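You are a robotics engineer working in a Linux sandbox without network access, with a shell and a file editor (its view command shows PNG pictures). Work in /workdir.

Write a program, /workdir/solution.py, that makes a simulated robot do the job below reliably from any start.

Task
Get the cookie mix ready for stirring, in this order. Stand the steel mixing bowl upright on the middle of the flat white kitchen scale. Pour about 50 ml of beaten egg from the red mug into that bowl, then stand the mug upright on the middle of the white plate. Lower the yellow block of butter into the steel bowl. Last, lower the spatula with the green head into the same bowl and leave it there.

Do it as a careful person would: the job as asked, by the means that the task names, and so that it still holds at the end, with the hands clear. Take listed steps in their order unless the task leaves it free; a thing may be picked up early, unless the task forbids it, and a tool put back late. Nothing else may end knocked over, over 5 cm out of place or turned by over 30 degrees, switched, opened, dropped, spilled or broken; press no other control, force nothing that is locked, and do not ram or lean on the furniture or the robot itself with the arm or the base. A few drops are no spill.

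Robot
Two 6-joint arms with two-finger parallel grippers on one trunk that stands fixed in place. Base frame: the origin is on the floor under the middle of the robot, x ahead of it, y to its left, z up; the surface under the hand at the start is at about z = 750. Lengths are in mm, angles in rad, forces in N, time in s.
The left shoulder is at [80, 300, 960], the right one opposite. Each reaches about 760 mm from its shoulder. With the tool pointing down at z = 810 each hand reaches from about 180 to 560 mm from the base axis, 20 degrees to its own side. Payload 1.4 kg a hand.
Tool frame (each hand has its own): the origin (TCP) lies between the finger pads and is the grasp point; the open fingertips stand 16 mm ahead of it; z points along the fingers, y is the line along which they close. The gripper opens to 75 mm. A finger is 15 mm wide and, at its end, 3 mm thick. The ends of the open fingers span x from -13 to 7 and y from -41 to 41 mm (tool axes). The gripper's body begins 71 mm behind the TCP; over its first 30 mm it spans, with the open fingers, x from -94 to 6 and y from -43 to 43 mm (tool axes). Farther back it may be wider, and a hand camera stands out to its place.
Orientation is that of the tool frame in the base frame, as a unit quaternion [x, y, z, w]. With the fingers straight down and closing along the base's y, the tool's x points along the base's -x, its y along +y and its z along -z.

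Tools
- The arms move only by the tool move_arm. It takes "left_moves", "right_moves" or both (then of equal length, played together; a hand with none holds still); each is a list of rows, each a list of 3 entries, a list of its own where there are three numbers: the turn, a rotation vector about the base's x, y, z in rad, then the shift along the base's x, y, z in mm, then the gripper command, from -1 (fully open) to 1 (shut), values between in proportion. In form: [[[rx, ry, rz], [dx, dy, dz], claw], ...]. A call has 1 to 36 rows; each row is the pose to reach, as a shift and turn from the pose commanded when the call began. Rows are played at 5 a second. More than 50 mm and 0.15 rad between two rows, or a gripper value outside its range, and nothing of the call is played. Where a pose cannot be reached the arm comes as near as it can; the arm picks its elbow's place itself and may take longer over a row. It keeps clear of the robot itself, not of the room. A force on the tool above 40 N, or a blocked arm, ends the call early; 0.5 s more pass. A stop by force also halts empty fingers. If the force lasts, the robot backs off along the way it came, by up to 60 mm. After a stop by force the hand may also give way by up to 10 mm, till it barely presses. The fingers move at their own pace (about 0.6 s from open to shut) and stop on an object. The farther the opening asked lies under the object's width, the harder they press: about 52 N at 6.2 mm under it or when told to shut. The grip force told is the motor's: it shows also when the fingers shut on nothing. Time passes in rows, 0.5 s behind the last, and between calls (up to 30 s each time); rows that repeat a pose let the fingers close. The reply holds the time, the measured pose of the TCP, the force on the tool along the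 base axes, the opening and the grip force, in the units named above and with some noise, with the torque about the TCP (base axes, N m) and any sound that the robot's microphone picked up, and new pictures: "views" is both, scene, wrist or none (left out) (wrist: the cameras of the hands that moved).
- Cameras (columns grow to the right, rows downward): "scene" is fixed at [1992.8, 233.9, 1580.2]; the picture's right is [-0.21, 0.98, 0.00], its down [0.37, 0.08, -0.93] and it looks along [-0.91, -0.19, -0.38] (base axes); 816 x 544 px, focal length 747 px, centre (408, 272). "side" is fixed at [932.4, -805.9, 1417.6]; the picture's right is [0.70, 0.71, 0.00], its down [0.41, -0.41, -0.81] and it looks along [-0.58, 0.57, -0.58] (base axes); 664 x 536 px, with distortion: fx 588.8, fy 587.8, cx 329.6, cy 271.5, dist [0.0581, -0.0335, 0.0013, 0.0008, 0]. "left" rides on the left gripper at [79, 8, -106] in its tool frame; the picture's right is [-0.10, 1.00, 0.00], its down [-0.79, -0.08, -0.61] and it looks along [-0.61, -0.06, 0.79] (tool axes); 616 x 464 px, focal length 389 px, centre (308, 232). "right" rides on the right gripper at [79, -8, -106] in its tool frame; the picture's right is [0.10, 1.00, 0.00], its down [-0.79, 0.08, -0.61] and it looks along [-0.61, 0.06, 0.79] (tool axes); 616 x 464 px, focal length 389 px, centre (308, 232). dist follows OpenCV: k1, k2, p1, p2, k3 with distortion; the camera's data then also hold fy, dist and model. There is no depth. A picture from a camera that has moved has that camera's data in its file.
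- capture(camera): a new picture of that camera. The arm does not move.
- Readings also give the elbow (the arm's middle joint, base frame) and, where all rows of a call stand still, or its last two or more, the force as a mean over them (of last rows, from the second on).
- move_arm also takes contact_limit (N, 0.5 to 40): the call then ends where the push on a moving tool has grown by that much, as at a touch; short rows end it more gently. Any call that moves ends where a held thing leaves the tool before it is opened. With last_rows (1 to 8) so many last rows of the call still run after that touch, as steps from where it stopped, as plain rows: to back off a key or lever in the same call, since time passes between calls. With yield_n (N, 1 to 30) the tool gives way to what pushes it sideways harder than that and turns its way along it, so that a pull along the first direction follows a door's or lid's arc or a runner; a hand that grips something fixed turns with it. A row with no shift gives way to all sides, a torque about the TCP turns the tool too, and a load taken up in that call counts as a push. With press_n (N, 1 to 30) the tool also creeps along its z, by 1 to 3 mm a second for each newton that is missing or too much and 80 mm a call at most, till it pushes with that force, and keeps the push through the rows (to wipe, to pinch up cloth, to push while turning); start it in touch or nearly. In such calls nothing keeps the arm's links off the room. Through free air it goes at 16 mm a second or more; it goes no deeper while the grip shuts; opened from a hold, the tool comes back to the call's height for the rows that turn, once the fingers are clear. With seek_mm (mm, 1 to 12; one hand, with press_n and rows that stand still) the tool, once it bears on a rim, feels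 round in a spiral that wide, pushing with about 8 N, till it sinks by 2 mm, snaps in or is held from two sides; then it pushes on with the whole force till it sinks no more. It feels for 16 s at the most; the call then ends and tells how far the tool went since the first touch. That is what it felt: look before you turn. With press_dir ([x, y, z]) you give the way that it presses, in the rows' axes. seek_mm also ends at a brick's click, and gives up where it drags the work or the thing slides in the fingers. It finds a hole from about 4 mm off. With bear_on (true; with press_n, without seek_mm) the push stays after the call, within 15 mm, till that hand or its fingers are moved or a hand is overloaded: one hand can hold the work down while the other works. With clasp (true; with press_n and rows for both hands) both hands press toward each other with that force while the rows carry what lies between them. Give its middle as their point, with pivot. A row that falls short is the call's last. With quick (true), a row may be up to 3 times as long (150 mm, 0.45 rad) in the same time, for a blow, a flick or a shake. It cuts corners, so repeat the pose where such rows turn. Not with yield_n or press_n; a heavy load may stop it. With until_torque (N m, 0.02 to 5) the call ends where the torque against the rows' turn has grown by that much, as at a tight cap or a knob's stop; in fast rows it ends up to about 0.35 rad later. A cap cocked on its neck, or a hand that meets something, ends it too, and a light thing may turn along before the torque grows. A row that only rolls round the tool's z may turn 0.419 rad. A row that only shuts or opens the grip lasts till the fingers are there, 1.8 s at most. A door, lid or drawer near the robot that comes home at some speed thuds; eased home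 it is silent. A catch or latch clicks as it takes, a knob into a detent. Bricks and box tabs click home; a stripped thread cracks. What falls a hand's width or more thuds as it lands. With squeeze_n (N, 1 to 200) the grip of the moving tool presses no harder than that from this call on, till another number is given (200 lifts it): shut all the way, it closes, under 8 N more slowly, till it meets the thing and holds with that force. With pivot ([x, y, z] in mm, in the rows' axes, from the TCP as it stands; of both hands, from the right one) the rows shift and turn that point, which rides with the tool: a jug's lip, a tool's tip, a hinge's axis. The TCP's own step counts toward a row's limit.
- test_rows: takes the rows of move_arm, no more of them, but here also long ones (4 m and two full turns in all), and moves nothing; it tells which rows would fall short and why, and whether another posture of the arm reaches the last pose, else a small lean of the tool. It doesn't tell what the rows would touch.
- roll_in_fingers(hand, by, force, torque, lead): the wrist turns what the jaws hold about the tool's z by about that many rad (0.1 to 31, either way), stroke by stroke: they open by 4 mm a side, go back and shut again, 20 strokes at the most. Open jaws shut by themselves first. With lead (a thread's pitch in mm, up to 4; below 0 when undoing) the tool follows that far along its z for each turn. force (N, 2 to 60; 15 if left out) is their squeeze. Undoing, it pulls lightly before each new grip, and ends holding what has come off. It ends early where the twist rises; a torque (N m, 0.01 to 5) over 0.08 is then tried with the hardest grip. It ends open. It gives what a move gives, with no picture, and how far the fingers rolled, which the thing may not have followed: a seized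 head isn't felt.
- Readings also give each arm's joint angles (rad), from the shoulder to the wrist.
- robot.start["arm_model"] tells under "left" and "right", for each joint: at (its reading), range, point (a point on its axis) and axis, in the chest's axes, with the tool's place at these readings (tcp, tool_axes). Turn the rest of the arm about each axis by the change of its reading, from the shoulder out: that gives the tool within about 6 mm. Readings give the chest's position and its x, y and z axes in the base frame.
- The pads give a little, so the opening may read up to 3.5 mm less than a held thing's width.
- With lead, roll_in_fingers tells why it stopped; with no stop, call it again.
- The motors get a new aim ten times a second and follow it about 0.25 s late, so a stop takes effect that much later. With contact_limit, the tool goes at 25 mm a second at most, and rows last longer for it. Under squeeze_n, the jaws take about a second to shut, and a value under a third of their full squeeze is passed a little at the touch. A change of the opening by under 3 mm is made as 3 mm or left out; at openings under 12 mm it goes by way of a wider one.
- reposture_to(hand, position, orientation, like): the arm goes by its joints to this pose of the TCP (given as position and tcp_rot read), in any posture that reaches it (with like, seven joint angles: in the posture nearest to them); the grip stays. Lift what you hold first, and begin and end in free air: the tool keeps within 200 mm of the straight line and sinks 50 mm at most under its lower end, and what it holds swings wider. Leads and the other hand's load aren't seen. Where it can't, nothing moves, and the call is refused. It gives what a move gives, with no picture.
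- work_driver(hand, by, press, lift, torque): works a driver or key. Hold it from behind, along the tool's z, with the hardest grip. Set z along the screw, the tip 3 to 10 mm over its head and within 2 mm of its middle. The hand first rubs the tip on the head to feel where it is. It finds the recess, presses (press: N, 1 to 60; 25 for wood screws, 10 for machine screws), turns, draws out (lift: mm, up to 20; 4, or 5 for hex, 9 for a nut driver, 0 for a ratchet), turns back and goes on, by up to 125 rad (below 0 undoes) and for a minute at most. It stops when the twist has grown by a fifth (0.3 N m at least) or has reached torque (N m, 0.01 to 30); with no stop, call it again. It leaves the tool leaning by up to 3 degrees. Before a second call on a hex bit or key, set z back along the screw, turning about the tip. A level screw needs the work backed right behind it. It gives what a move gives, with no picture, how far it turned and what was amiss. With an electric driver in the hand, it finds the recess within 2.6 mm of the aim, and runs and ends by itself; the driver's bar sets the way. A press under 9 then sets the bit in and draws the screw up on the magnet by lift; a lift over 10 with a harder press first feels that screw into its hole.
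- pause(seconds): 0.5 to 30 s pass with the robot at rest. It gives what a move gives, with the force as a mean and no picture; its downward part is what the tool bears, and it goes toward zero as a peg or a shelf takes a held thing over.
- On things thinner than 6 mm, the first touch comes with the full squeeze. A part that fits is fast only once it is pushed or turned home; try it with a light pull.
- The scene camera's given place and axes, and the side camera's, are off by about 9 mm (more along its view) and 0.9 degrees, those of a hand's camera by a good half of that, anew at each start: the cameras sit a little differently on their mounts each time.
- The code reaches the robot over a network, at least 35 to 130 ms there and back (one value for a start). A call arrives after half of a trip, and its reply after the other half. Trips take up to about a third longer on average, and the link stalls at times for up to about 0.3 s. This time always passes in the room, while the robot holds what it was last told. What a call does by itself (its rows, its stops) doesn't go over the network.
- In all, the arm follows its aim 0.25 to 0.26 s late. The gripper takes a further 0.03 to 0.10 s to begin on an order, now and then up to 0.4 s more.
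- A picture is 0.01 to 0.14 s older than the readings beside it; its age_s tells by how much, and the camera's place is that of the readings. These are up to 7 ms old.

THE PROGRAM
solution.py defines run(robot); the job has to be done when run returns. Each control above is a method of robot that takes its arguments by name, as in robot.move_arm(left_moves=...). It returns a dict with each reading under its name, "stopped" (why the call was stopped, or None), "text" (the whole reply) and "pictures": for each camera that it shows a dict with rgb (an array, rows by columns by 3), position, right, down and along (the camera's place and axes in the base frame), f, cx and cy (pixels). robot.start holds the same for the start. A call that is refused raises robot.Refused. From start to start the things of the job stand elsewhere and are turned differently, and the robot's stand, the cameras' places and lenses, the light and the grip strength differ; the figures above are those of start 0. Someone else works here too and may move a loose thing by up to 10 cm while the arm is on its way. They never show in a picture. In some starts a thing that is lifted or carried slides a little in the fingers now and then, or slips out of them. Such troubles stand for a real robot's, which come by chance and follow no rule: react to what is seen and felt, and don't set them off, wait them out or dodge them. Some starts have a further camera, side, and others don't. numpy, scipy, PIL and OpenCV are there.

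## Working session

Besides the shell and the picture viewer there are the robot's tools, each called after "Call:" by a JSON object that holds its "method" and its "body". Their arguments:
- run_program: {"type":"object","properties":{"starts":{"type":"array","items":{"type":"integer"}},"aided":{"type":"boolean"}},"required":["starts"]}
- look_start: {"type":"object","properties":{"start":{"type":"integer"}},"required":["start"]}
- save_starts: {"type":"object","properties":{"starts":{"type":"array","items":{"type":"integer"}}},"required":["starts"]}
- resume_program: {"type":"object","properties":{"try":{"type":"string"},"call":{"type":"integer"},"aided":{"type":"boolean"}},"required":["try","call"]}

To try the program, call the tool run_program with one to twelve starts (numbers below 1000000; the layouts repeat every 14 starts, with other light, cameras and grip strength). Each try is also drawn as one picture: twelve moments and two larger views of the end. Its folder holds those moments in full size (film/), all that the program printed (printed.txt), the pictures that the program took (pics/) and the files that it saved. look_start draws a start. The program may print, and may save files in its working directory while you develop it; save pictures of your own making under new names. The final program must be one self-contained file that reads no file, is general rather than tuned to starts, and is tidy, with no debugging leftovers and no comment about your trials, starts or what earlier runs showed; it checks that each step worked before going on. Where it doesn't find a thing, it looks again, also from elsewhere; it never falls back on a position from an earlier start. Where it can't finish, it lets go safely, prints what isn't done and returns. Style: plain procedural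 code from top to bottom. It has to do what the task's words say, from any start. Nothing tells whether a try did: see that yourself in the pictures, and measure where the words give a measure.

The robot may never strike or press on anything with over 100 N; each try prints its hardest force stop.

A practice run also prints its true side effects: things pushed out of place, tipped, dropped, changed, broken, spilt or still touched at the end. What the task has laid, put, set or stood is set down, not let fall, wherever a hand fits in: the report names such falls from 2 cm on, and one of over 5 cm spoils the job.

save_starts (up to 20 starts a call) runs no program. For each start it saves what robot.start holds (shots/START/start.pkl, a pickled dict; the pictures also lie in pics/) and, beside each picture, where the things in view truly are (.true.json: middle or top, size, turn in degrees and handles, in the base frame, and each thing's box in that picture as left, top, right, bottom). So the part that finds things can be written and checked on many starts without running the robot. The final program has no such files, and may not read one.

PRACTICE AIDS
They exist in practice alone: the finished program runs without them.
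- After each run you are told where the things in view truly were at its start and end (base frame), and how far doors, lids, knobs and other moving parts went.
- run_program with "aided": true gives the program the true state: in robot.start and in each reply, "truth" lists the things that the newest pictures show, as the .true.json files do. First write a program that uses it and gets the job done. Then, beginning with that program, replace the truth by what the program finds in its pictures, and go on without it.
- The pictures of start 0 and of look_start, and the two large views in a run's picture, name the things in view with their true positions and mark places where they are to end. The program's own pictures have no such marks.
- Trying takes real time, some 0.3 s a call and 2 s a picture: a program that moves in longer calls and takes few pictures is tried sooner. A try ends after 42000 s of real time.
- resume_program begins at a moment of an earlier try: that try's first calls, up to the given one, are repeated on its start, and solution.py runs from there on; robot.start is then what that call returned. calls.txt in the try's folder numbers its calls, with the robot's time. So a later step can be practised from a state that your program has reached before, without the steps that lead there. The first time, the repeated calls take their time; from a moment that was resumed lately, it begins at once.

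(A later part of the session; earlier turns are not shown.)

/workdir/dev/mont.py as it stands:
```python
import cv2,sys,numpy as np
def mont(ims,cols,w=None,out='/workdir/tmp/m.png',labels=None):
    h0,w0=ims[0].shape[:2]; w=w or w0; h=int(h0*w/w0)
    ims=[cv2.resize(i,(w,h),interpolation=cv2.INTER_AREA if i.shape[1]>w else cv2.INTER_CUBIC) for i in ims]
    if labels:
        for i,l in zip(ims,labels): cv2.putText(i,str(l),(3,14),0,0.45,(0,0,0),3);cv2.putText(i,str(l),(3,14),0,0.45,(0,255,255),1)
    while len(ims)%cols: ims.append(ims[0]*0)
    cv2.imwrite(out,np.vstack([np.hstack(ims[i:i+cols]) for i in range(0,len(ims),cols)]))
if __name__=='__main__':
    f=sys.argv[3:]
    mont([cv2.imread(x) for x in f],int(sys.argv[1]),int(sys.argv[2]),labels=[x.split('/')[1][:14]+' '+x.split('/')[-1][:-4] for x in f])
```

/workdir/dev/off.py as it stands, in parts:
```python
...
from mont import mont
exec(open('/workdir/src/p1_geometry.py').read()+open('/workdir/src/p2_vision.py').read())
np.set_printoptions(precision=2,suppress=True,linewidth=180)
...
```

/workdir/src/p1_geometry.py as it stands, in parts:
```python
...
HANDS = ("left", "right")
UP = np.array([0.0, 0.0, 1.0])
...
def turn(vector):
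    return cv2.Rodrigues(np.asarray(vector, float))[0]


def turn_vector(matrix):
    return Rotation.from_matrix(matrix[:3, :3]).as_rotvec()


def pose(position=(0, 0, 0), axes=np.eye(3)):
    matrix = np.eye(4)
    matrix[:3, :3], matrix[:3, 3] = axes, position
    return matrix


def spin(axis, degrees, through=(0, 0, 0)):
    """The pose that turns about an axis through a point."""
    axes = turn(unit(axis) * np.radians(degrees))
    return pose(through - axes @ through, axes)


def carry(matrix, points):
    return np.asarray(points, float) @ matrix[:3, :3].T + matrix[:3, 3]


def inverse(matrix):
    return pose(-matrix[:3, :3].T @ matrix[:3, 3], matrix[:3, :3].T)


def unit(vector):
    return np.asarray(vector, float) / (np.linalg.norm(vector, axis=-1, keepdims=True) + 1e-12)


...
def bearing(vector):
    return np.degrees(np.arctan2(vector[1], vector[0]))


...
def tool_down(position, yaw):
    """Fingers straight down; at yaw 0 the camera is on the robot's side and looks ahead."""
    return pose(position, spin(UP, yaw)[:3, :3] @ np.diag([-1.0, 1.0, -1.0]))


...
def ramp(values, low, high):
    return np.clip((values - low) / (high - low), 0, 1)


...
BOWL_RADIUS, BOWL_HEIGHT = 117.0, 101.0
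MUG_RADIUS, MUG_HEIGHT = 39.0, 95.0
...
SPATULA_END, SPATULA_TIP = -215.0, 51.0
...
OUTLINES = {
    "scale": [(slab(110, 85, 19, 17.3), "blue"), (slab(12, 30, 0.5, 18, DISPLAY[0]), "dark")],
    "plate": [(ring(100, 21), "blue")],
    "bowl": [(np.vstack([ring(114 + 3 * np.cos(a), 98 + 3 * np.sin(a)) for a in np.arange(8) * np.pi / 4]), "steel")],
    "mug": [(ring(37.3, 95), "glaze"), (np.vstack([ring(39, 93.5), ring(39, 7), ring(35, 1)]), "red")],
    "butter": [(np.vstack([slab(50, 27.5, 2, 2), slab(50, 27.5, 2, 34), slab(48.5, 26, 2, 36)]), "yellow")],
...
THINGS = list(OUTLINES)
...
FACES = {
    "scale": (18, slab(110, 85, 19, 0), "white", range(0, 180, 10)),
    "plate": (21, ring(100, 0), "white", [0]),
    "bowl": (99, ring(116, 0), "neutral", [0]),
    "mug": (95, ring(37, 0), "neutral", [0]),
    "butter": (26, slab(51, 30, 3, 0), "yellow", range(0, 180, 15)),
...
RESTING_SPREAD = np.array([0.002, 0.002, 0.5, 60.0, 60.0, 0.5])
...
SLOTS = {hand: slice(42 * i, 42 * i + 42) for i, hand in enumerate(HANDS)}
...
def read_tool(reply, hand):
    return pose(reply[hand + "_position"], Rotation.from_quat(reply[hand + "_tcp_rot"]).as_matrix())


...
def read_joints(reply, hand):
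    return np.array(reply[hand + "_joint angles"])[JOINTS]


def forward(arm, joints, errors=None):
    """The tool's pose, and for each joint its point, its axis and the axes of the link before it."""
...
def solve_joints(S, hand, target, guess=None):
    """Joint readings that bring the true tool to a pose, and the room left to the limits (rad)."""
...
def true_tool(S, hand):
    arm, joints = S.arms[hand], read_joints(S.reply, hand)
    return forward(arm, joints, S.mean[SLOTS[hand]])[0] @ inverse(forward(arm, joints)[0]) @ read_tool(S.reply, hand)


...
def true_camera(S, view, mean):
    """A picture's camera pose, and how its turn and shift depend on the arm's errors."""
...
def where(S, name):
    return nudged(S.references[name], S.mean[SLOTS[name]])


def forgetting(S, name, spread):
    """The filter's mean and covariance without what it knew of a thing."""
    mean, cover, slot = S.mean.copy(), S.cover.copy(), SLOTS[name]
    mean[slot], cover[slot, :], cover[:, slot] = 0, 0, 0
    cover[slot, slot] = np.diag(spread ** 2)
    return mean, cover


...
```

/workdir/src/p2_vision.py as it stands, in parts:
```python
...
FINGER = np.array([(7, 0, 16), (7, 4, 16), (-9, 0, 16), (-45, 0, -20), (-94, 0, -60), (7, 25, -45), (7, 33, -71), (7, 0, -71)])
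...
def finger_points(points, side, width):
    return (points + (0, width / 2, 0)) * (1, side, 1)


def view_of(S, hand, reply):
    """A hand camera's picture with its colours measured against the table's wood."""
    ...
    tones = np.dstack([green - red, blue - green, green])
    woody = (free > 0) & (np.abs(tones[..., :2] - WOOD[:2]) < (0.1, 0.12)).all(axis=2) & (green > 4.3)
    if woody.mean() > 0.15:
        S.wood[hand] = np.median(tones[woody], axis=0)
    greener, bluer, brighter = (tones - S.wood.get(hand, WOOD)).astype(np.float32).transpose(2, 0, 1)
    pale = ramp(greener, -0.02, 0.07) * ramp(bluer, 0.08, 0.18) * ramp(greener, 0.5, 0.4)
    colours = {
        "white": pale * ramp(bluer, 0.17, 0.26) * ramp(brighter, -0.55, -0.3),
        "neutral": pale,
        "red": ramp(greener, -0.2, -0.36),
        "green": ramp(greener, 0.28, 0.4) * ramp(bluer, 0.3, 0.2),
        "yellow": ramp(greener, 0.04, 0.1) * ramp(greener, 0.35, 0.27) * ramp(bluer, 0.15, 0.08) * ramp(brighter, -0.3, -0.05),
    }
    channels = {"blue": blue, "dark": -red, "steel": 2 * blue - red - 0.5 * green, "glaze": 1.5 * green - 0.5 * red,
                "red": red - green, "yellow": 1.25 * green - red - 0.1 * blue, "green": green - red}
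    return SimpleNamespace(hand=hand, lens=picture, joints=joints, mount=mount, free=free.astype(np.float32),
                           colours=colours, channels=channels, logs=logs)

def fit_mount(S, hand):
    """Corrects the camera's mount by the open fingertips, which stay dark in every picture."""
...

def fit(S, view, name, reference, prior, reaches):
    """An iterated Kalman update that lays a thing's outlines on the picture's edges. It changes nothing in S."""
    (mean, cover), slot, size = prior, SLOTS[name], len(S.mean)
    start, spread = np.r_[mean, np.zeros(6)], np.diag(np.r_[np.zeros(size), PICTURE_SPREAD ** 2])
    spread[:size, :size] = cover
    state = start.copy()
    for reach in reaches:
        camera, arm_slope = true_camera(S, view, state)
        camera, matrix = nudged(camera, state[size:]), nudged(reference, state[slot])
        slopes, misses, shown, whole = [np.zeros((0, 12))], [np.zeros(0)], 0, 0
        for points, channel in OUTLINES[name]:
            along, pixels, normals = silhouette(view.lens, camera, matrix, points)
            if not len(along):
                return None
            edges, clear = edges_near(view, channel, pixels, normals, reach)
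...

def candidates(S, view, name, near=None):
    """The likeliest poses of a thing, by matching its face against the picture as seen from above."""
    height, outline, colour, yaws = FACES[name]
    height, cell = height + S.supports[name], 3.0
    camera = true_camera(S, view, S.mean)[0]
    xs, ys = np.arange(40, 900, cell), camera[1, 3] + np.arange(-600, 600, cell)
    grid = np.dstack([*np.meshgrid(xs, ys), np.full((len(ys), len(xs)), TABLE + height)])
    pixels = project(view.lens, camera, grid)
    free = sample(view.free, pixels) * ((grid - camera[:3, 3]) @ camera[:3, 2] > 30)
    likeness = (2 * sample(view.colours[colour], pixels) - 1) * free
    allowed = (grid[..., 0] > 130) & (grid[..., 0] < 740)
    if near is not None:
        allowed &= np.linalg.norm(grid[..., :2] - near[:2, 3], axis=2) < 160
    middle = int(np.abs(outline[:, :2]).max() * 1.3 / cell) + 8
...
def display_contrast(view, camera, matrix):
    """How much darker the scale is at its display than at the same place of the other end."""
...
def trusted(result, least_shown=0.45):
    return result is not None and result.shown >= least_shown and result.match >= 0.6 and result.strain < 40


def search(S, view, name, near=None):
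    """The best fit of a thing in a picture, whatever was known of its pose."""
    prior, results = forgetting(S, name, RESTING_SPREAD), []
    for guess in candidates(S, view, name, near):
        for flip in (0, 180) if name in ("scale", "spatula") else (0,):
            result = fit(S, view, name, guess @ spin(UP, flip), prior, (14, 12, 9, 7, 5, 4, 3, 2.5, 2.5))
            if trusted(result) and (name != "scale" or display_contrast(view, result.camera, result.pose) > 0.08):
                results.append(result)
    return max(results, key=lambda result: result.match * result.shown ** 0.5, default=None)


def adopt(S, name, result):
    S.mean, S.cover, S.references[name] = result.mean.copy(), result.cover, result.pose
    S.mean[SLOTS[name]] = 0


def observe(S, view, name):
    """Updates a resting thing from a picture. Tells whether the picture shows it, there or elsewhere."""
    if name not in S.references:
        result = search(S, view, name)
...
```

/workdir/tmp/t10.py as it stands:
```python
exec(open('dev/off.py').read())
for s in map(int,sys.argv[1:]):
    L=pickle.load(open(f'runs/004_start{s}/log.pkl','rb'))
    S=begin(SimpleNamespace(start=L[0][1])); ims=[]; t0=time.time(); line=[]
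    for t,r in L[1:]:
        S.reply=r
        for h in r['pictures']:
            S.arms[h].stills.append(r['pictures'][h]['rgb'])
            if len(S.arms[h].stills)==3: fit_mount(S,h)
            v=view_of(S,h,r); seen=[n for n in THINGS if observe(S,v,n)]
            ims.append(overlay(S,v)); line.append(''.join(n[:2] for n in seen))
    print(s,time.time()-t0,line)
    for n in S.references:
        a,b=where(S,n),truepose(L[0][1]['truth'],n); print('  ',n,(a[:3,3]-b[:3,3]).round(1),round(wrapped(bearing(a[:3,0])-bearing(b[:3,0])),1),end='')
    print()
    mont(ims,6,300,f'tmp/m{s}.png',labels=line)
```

View /workdir/tmp/m.png

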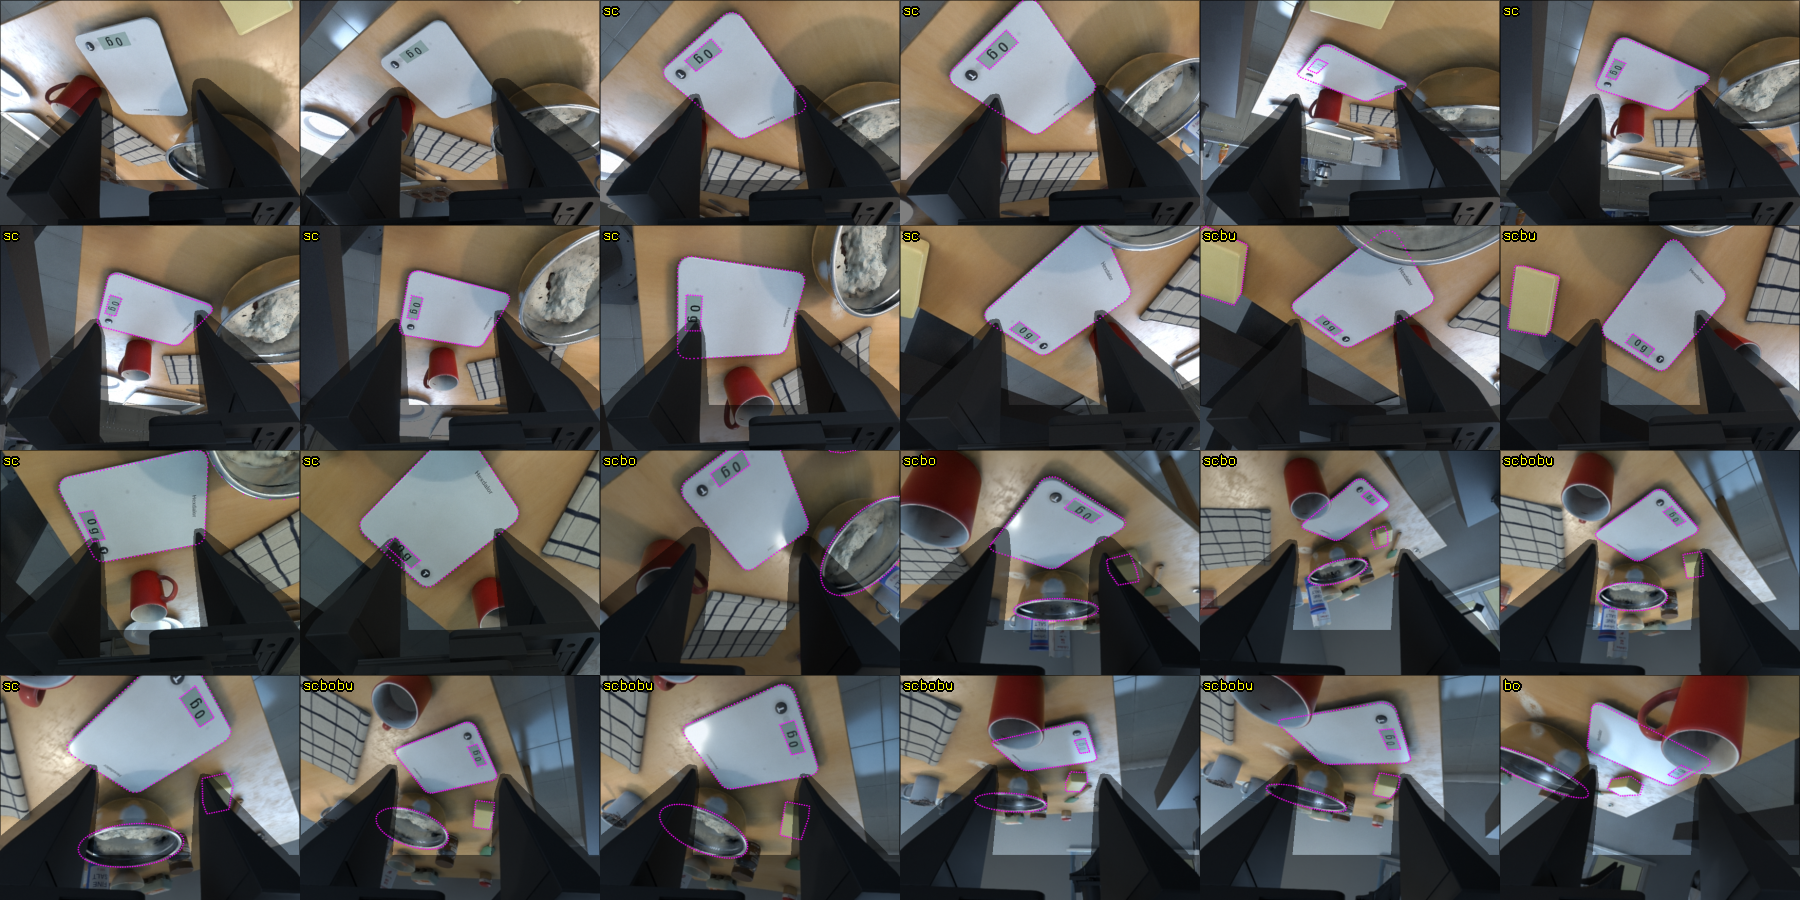

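```bash
cd /workdir; df -h . | tail -1
cat > src/p3_motion.py <<'E'
# ---------------------------------------------------------------- moving

CRUISE = 930.0
OPEN, SHUT = -1.0, 1.0
PARKED = {"left": tool_down((300, 420, 990), 10), "right": tool_down((300, -420, 990), -10)}

# Points of the hand in the tool frame, besides the fingers: body, wrist, camera and its stalk.
HAND = np.array([(x, y, z) for x in (6, -45, -94) for y in (-60, 0, 60) for z in (-71, -100)]
                + [(-44 + 36 * c, 36 * s, z) for c, s in ((1, 0), (-1, 0), (0, 1), (0, -1)) for z in (-130, -170)]
                + [(x, y, z) for x in (72, 104) for y in (-20, 20) for z in (-100, -132)] + [(30, 0, -112), (55, 0, -112)], float)


def claw_for(width):
    return 1 - 2 * width / 75


def hand_points(width):
    fingers = np.vstack([FINGER, (FINGER[2] + FINGER[3]) / 2, (FINGER[3] + FINGER[4]) / 2, (FINGER[1] + FINGER[5]) / 2])
    return np.vstack([finger_points(fingers, side, width) for side in (-1, 1)] + [HAND])


def box_distance(points, low, high):
    beyond = np.maximum(np.subtract(low, points), np.subtract(points, high))
    return np.linalg.norm(np.maximum(beyond, 0), axis=1) + np.minimum(beyond.max(axis=1), 0)


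def bowl_wall(heights):
    return np.interp(heights, [0, 10, 25, 50, 75, 92, 95, 101], [58, 76, 91, 103, 109, 111, 117, 117])


def clearance(S, points, ignore=()):
    """The least distance of some points from the robot's shelf and the known things."""
    distances = [box_distance(points, (-100, -400, 840), (150, 400, 925))]
    for name in set(S.references) - set(ignore):
        local = carry(inverse(where(S, name)), points)
        rounded = np.c_[np.linalg.norm(local[:, :2], axis=1), 0 * local[:, 1], local[:, 2]]
        if name == "bowl":
            rounded[:, 0] -= bowl_wall(local[:, 2])
            distances.append(box_distance(rounded, (-500, -500, 0), (0, 500, BOWL_HEIGHT)))
        elif name == "mug":
            distances.append(box_distance(rounded, (-500, -500, 0), (MUG_RADIUS, 500, MUG_HEIGHT)))
            distances.append(box_distance(local, (0, -8, 20), (77, 8, 86)))
        elif name == "plate":
            distances.append(box_distance(rounded, (-500, -500, 0), (100, 500, 22)))
        elif name == "spatula":
            distances.append(box_distance(local, (SPATULA_END, -11, 0), (0, 11, 13)))
            distances.append(box_distance(local, (-54, -27, 0), (SPATULA_TIP, 27, 11)))
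        else:
            corners = OUTLINES[name][0][0]
            distances.append(box_distance(local, (*corners.min(axis=0)[:2], 0), corners.max(axis=0)))
    return np.min(distances)


def shifted(matrix, shift):
    return pose(matrix[:3, 3] + shift, matrix[:3, :3])


def between(a, b, part):
    return pose(a[:3, 3] + part * (b[:3, 3] - a[:3, 3]), turn(part * turn_vector(b @ inverse(a))) @ a[:3, :3])


def play(S, hand, readings, hold=1, **options):
    """Moves a hand through poses as they would be read, counted from where it is."""
    for first in range(0, len(readings), 30):
        now = read_tool(S.reply, hand) if first == 0 else readings[first - 1]
        rows = [[turn_vector(p @ inverse(now)).tolist(), (p[:3, 3] - now[:3, 3]).tolist(), S.arms[hand].claw]
                for p in readings[first:first + 30]]
        last = first + 30 >= len(readings)
        S.reply = S.robot.move_arm(**{hand + "_moves": rows + rows[-1:] * hold * last}, **options)
        if S.reply["stopped"]:
            break
    return S.reply["stopped"]


def reading_for(S, hand, target, guess):
    """The pose that is read when the true tool is at a pose, and the joints there."""
    arm = S.arms[hand]
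    joints = solve_joints(S, hand, target, guess)[0]
    return forward(arm, joints)[0] @ inverse(forward(arm, joints, S.mean[SLOTS[hand]])[0]) @ target, joints


def paced(poses, step, sweep):
    """Rows along a line of poses, at most step mm and sweep degrees apart, gentler at both ends."""
    effort = [max(np.linalg.norm(b[:3, 3] - a[:3, 3]) / step, np.degrees(np.linalg.norm(turn_vector(b @ inverse(a)))) / sweep, 1e-6)
              for a, b in zip(poses, poses[1:])]
    marks = np.r_[0, np.cumsum(effort)]
    count = int(np.ceil(marks[-1])) + 2 * (marks[-1] > 1)
    pace = np.minimum(np.minimum(np.arange(count) + 1, count - np.arange(count)) / 3, 1)
    places = np.interp(np.cumsum(pace) / pace.sum() * marks[-1], marks, np.arange(len(poses)))
    return [between(poses[min(int(p), len(poses) - 2)], poses[min(int(p), len(poses) - 2) + 1], p - min(int(p), len(poses) - 2))
            for p in places]


def move(S, hand, *targets, step=35, sweep=7.5, hold=1, **options):
    """Moves the true tool in straight lines through some poses. Returns why it was stopped, or None."""
    poses, joints = [read_tool(S.reply, hand)], read_joints(S.reply, hand)
    for target in targets:
        reading, joints = reading_for(S, hand, target, joints)
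        poses.append(reading)
    return play(S, hand, paced(poses, step, sweep), hold, **options)


def settle(S, hand, target, within=2.0, degrees=1.0, tries=3):
    """Takes out what the soft joints have left of a move."""
    for _ in range(tries):
        tool = true_tool(S, hand)
        if np.linalg.norm(tool[:3, 3] - target[:3, 3]) < within and np.linalg.norm(turn_vector(tool @ inverse(target))) < np.radians(degrees):
            return
        move(S, hand, between(tool, target, 0.8))


def travel(S, hand, target, step=42, sweep=8.0, hold=2, **options):
    """Goes to a pose by way of the joints, above everything on the table."""
    arm, tool = S.arms[hand], true_tool(S, hand)
    over = [shifted(p, UP * max(CRUISE - p[2, 3], 0)) for p in (tool, target)]
    first = solve_joints(S, hand, over[0], read_joints(S.reply, hand))[0]
    last = solve_joints(S, hand, over[1])[0]
    poses = [read_tool(S.reply, hand)]
    for part in np.linspace(0, 1, 13):
        reading = forward(arm, first + part * (last - first))[0]
        poses.append(shifted(reading, UP * max(CRUISE - 15 - reading[2, 3], 0)))
    poses.append(reading_for(S, hand, target, last)[0])
    rows = paced(poses, step, sweep)
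    for part in np.array_split(np.arange(len(rows)), 1 + len(rows) // 21):
        stopped = play(S, hand, [rows[i] for i in part], hold * int(part[-1] == len(rows) - 1), **options)
        if stopped:
            return stopped
    return None


def set_claw(S, hand, claw, **options):
    S.arms[hand].claw = claw
    S.reply = S.robot.move_arm(**{hand + "_moves": [[[0, 0, 0], [0, 0, 0], claw]] * 2}, **options)
    return S.reply[hand + "_width"]


# ---------------------------------------------------------------- looking

def snapshot(S, hand):
    reply, arm = S.robot.capture(camera=hand), S.arms[hand]
    if len(arm.stills) < 3 and S.reply[hand + "_width"] > 74:
        arm.stills.append(reply["pictures"][hand]["rgb"])
        if len(arm.stills) == 3:
            fit_mount(S, hand)
    return view_of(S, hand, reply)


def viewpoints(S, hand, point, distance, yaw=None):
    """Tool poses that show a point above the fingertips, the steepest views first."""
    arm, found = S.arms[hand], []
    ahead = bearing(np.subtract(point, arm.points[0])) if yaw is None else yaw
    ray = arm.mount[:3, :3] @ unit((0, -0.3, 1))
    for swing in (0, -30, 30, -60, 60, -90, 90):
        for tilt in (-10, 0, 10, 20, 30):
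            axes = tool_down((0, 0, 0), ahead + swing)[:3, :3] @ spin((0, 1, 0), -tilt)[:3, :3]
            tool = pose(point - axes @ (ray * distance + arm.mount[:3, 3]), axes)
            points = carry(tool, hand_points(75))
            if points[:, 2].min() > 885 and clearance(S, points) > 25:
                found.append((tilt + abs(swing) / 6, swing, tool))
    used = []
    for _, swing, tool in sorted(found, key=lambda entry: entry[0]):
        if swing not in used and solve_joints(S, hand, tool)[1] > 0.1:
            used.append(swing)
            yield tool


def look(S, hand, tool, names):
    """Takes a picture from a pose and updates the things that it shows."""
    travel(S, hand, tool)
    view = snapshot(S, hand)
    return [name for name in names if observe(S, view, name)]


E
cat > dev/rec.py <<'E'


# ---------------- DEV ONLY
import pickle, traceback, sys
LOG = open('out.txt', 'w')
def say(*a): print(*[np.round(x, 1) if isinstance(x, (np.ndarray, float, np.floating)) else x for x in a], file=LOG, flush=True)
TN = {'scale':'kitchen scale','plate':'side plate','bowl':'steel mixing bowl','mug':'mug','butter':'butter','spatula':'silicone spatula'}
class Rec:
    def __init__(s, robot):
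        s.robot = robot; s.start = robot.start; s.Refused = robot.Refused; s.n = 0; s.f = open('log.pkl', 'wb'); s.keep('start', {}, robot.start); s.last = robot.start
    def keep(s, name, kw, r):
        d = dict(r); d['pictures'] = {c: dict(p, rgb=cv2.imencode('.png', p['rgb'], [cv2.IMWRITE_PNG_COMPRESSION, 1])[1]) for c, p in r.get('pictures', {}).items()}
        S = globals().get('DEVS')
        st = None if S is None else dict(mean=S.mean.copy(), cover=S.cover.astype(np.float32), references=dict(S.references), supports=dict(S.supports), wood=dict(S.wood))
        pickle.dump((s.n, name, kw, d, st, [f.name for f in traceback.extract_stack()[:-2]][-6:]), s.f); s.f.flush()
    def __getattr__(s, name):
        def call(**kw):
            r = getattr(s.robot, name)(**kw); s.n += 1; s.keep(name, kw, r); s.last = r
            if name == 'move_arm':
                h = 'left' if 'left_moves' in kw else 'right'
                st = [f.name for f in traceback.extract_stack()[:-1] if f.name not in ('play', 'call', 'run', '<module>')][-3:]
                say(f'  #{s.n}', '/'.join(st), h[0], len(kw[h + '_moves']), 't', r['time_s'], r[h + '_position'], 'F', r[h + '_contact_force'], 'w', r[h + '_width'], r[h + '_grasp_force'], r['stopped'] or '', *[f'{k}={v}' for k, v in r.items() if 'sound' in k or 'heard' in k or 'short' in k])
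            return r
        return call
_begin = begin
def begin(robot):
    global DEVS
    DEVS = _begin(robot); return DEVS
def truth(S, *names, cam='scene'):
    r = S.robot.capture(camera=cam)
    for n in names:
        for t in r.get('truth', []):
            if t['name'] == TN[n]: say('   TRUE', n, t['centre'], 'yaw', t['yaw'], 'tilt', t['tilt'], t['foot_top_z'])
def checkpoint(S, name):
    d = dict(vars(S)); d.pop('robot'); pickle.dump((S.robot.n, d), open(f'ck_{name}.pkl', 'wb')); say('CHECKPOINT', name, S.robot.n)
def restore(robot, path):
    global DEVS
    n, d = pickle.load(open(path, 'rb')); DEVS = SimpleNamespace(robot=Rec(robot), **d); DEVS.robot.n = n; return DEVS
E
cat > dev/build.sh <<'E'
#!/bin/bash
cd /workdir
if [ -z "$1" ]; then cat src/p*.py > solution.py; else cat src/p*.py dev/rec.py $1 > solution.py; fi
python3 -c "import ast;ast.parse(open('solution.py').read())"
E
chmod +x dev/build.sh
cat >> dev/off.py <<'E'
def load(run):
    f=open(f'/workdir/runs/{run}/log.pkl','rb'); L=[]
    while True:
        try: L.append(pickle.load(f))
        except EOFError: break
    return L
def dec(r):
    r=dict(r); r['pictures']={c:dict(p,rgb=cv2.imdecode(p['rgb'],1)) for c,p in r['pictures'].items()}; return r
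E
python3 - <<'E'
s=open('/workdir/src/p2_vision.py').read()
s=s.replace('''def candidates(S, view, name, near=None):''','''def candidates(S, view, name, mean, near):''').replace('''    camera = true_camera(S, view, S.mean)[0]
    xs, ys''','''    camera = true_camera(S, view, mean)[0]
    xs, ys''')
a=s.index('def search('); b=s.index('def adopt')
s=s[:a]+'''def search(S, view, name, near=None):
    """The best fit of a thing in a picture, whatever was known of its pose."""
    prior, results = forgetting(S, name, RESTING_SPREAD), []
    slope = true_camera(S, view, S.mean)[1][:3]
    arm_cover = S.cover[SLOTS[view.hand], SLOTS[view.hand]]
    variances, directions = np.linalg.eigh(slope @ arm_cover @ slope.T)
    doubt = np.zeros(len(S.mean))
    doubt[SLOTS[view.hand]] = arm_cover @ slope.T @ directions[:, -1] / np.sqrt(variances[-1])
    for sigmas in (0, -1.3, 1.3) if variances[-1] > np.radians(1.5) ** 2 else (0,):
        first = prior[0] + sigmas * doubt
        for guess in candidates(S, view, name, first, near):
            for flip in (0, 180) if name in ("scale", "spatula") else (0,):
                result = fit(S, view, name, guess @ spin(UP, flip), prior, (14, 12, 9, 7, 5, 4, 3, 2.5, 2.5), first)
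                if trusted(result) and (name != "scale" or display_contrast(view, result.camera, result.pose) > 0.08):
                    results.append(result)
    return max(results, key=lambda result: result.match * result.shown ** 0.5, default=None)


'''+s[b:]
s=s.replace('def fit(S, view, name, reference, prior, reaches):','def fit(S, view, name, reference, prior, reaches, first=None):').replace('    state = start.copy()\n','    state = start if first is None else np.r_[first, np.zeros(6)]\n')
s=s.replace('''        "neutral": pale,
''','''        "neutral": np.maximum(pale, ramp(greener, -0.06, 0.04) * ramp(brighter, -0.55, -0.8)),
''')
open('/workdir/src/p2_vision.py','w').write(s)
E
cat > tmp/body.py <<'E'
def run(robot):
    S = begin(Rec(robot))
    for h in HANDS: move(S, h, shifted(true_tool(S, h), UP * 90))
    for h, pts in (('left', [(380, 80, 760, 340), (350, 260, 760, 340), (380, 450, 760, 340), (560, 200, 850, 300)]), ('right', [(380, -400, 760, 340), (350, -150, 800, 300), (380, 40, 760, 340)])):
        for p in pts:
            tool = next(viewpoints(S, h, np.array(p[:3], float), p[3]), None)
            if tool is None: say('no view', p); continue
            say(h, p, look(S, h, tool, THINGS))
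        for n in (['bowl', 'butter', 'spatula', 'scale'] if h == 'left' else ['mug', 'plate']):
            if n in S.references:
                p = where(S, n)[:3, 3] + UP * FACES[n][0]
                tool = next(viewpoints(S, h, p, {'mug': 220, 'butter': 280, 'spatula': 280}.get(n, 330)), None)
                if tool is None: say('no view', n); continue
                say(h, n, look(S, h, tool, THINGS))
        travel(S, h, PARKED[h])
    checkpoint(S, 'survey')
E
dev/build.sh tmp/body.py; python3 tmp/t10.py 0 9
```

```text
/dev/vda        252G  2.0G   80G   3% /
0 12.032469987869263 ['sc', 'sc', 'sc', 'sc', '', 'sc', 'sc', 'sc', 'sc', 'sc', 'scbu', 'scbu', 'sc', 'scbu', 'sc', 'scbu', 'scbu', 'scbobu', 'scbobu', 'sc', 'scbusp', 'sc', 'scbu', 'sc', 'sc', 'sc', 'sc', 'scbu']
   scale [-21.    4.5   0.1] 0.2   butter [-19.2   5.3  -0.1] -0.1   bowl [-20.4   7.2   0. ] 93.4   spatula [-19.9  15.4  -0. ] 1.4
9 12.329480648040771 ['scbu', 'sc', 'scbobu', 'sc', 'sc', 'scbu', 'sc', 'scmu', 'sc', 'scbu', 'sc', 'scbu', 'scbu', 'sc', 'scmubu', 'scbobu', 'scbobu', 'scbobu', 'scbobu', 'scbu', 'scbobu', 'sc', 'scbo', 'scbo', 'scbobu', 'sc', 'sc', 'sc']
   scale [ 5.5 -1.4  0. ] -0.6   butter [ 5.2 -1.8  0.2] 0.1   bowl [ 7.7 -1.3 -0. ] 94.1   mug [ 2.2  0.1 -0. ] 104.8
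```

Call:
{"method": "run_program", "body": {"starts": [6,7], "aided": true}}

```text
start 6: the program ran to its end; ended at 47 s after 26 calls; force stops 0; side effects: none; picture: runs/006_start6/film.png
truly, at the start (base frame, mm): steel mixing bowl middle [570.0, 150.0, 801.0], turned -90.0 degrees; kitchen scale pan top [398.0, 0.0, 768.0], turned -90.0 degrees; mug middle [377.0, -185.0, 797.0], turned -150.0 degrees; side plate middle [323.0, -427.0, 761.0], turned -21.0 degrees; butter middle [391.0, 177.0, 768.0], turned -98.0 degrees; silicone spatula middle [380.0, 300.0, 756.0], turned 0.0 degrees; lid middle [570.0, 370.0, 853.0], turned -80.0 degrees; choc spread jar middle [570.0, 370.0, 805.0], turned -80.0 degrees; kitchen scale tare button middle [294.0, -55.0, 769.0], slid to -0.0 (shut 0.0, open 2.0); kitchen scale middle [380.0, 0.0, 759.0], turned -90.0 degrees; checked tea towel middle [679.0, -207.0, 752.0], its own corners [[620.0, -395.0, 751.0], [619.0, -394.0, 753.0], [874.0, -235.0, 753.0], [875.0, -236.0, 751.0]], 51% lying open; teaspoon middle [350.0, 650.0, 757.0], turned -90.0 degrees; wooden spoon middle [680.0, -475.0, 758.0], turned 2.0 degrees; salt drum lid middle [814.0, 255.0, 928.0], turned -65.0 degrees; salt drum middle [814.0, 255.0, 840.0], turned -65.0 degrees
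truly, at the end (base frame, mm): steel mixing bowl middle [570.0, 150.0, 801.0], turned -90.0 degrees; kitchen scale pan top [398.0, 0.0, 768.0], turned -90.0 degrees; mug middle [377.0, -185.0, 797.0], turned -150.0 degrees; side plate middle [323.0, -427.0, 761.0], turned -21.0 degrees; butter middle [391.0, 177.0, 768.0], turned -98.0 degrees; silicone spatula middle [380.0, 300.0, 756.0], turned 0.0 degrees; lid middle [570.0, 370.0, 853.0], turned -80.0 degrees; teaspoon middle [350.0, 650.0, 757.0], turned -90.0 degrees; choc spread jar middle [570.0, 370.0, 805.0], turned -80.0 degrees; kitchen scale tare button middle [294.0, -55.0, 769.0], slid to -0.0 (shut 0.0, open 2.0)
truly, parts that move: kitchen scale tare button slides from 0 (shut) to 2 (open) mm: -0 at the start, -0 to -0 on the way, -0 at the end

start 7: the program ran to its end; ended at 51 s after 30 calls; force stops 0; side effects: none; picture: runs/006_start7/film.png
truly, at the start (base frame, mm): steel mixing bowl middle [620.0, 250.0, 801.0], turned -90.0 degrees; kitchen scale pan top [448.0, 100.0, 768.0], turned -90.0 degrees; mug middle [420.0, -77.0, 797.0], turned 25.0 degrees; side plate middle [383.0, -336.0, 761.0], turned 72.0 degrees; butter middle [415.0, 324.0, 768.0], turned 64.0 degrees; silicone spatula middle [451.0, 519.0, 756.0], turned 57.0 degrees; kitchen scale middle [430.0, 100.0, 759.0], turned -90.0 degrees; kitchen scale tare button middle [344.0, 45.0, 769.0], slid to -0.0 (shut 0.0, open 2.0); lid middle [620.0, 470.0, 853.0], turned -80.0 degrees; choc spread jar middle [620.0, 470.0, 805.0], turned -80.0 degrees; wooden spoon middle [730.0, -375.0, 758.0], turned 2.0 degrees; checked tea towel middle [729.0, -107.0, 752.0], its own corners [[670.0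, -295.0, 751.0], [669.0, -294.0, 753.0], [924.0, -135.0, 753.0], [925.0, -136.0, 751.0]], 51% lying open
truly, at the end (base frame, mm): steel mixing bowl middle [620.0, 250.0, 801.0], turned -90.0 degrees; kitchen scale pan top [448.0, 100.0, 768.0], turned -90.0 degrees; mug middle [420.0, -77.0, 797.0], turned 25.0 degrees; side plate middle [383.0, -336.0, 761.0], turned 72.0 degrees; butter middle [415.0, 324.0, 768.0], turned 64.0 degrees; silicone spatula middle [451.0, 519.0, 756.0], turned 57.0 degrees; lid middle [620.0, 470.0, 853.0], turned -80.0 degrees; choc spread jar middle [620.0, 470.0, 805.0], turned -80.0 degrees; teaspoon middle [400.0, 750.0, 757.0], turned -90.0 degrees; kitchen scale middle [430.0, 100.0, 759.0], turned -90.0 degrees; kitchen scale tare button middle [344.0, 45.0, 769.0], slid to -0.0 (shut 0.0, open 2.0)
truly, parts that move: kitchen scale tare button slides from 0 (shut) to 2 (open) mm: -0 at the start, -0 to -0 on the way, -0 at the end
```

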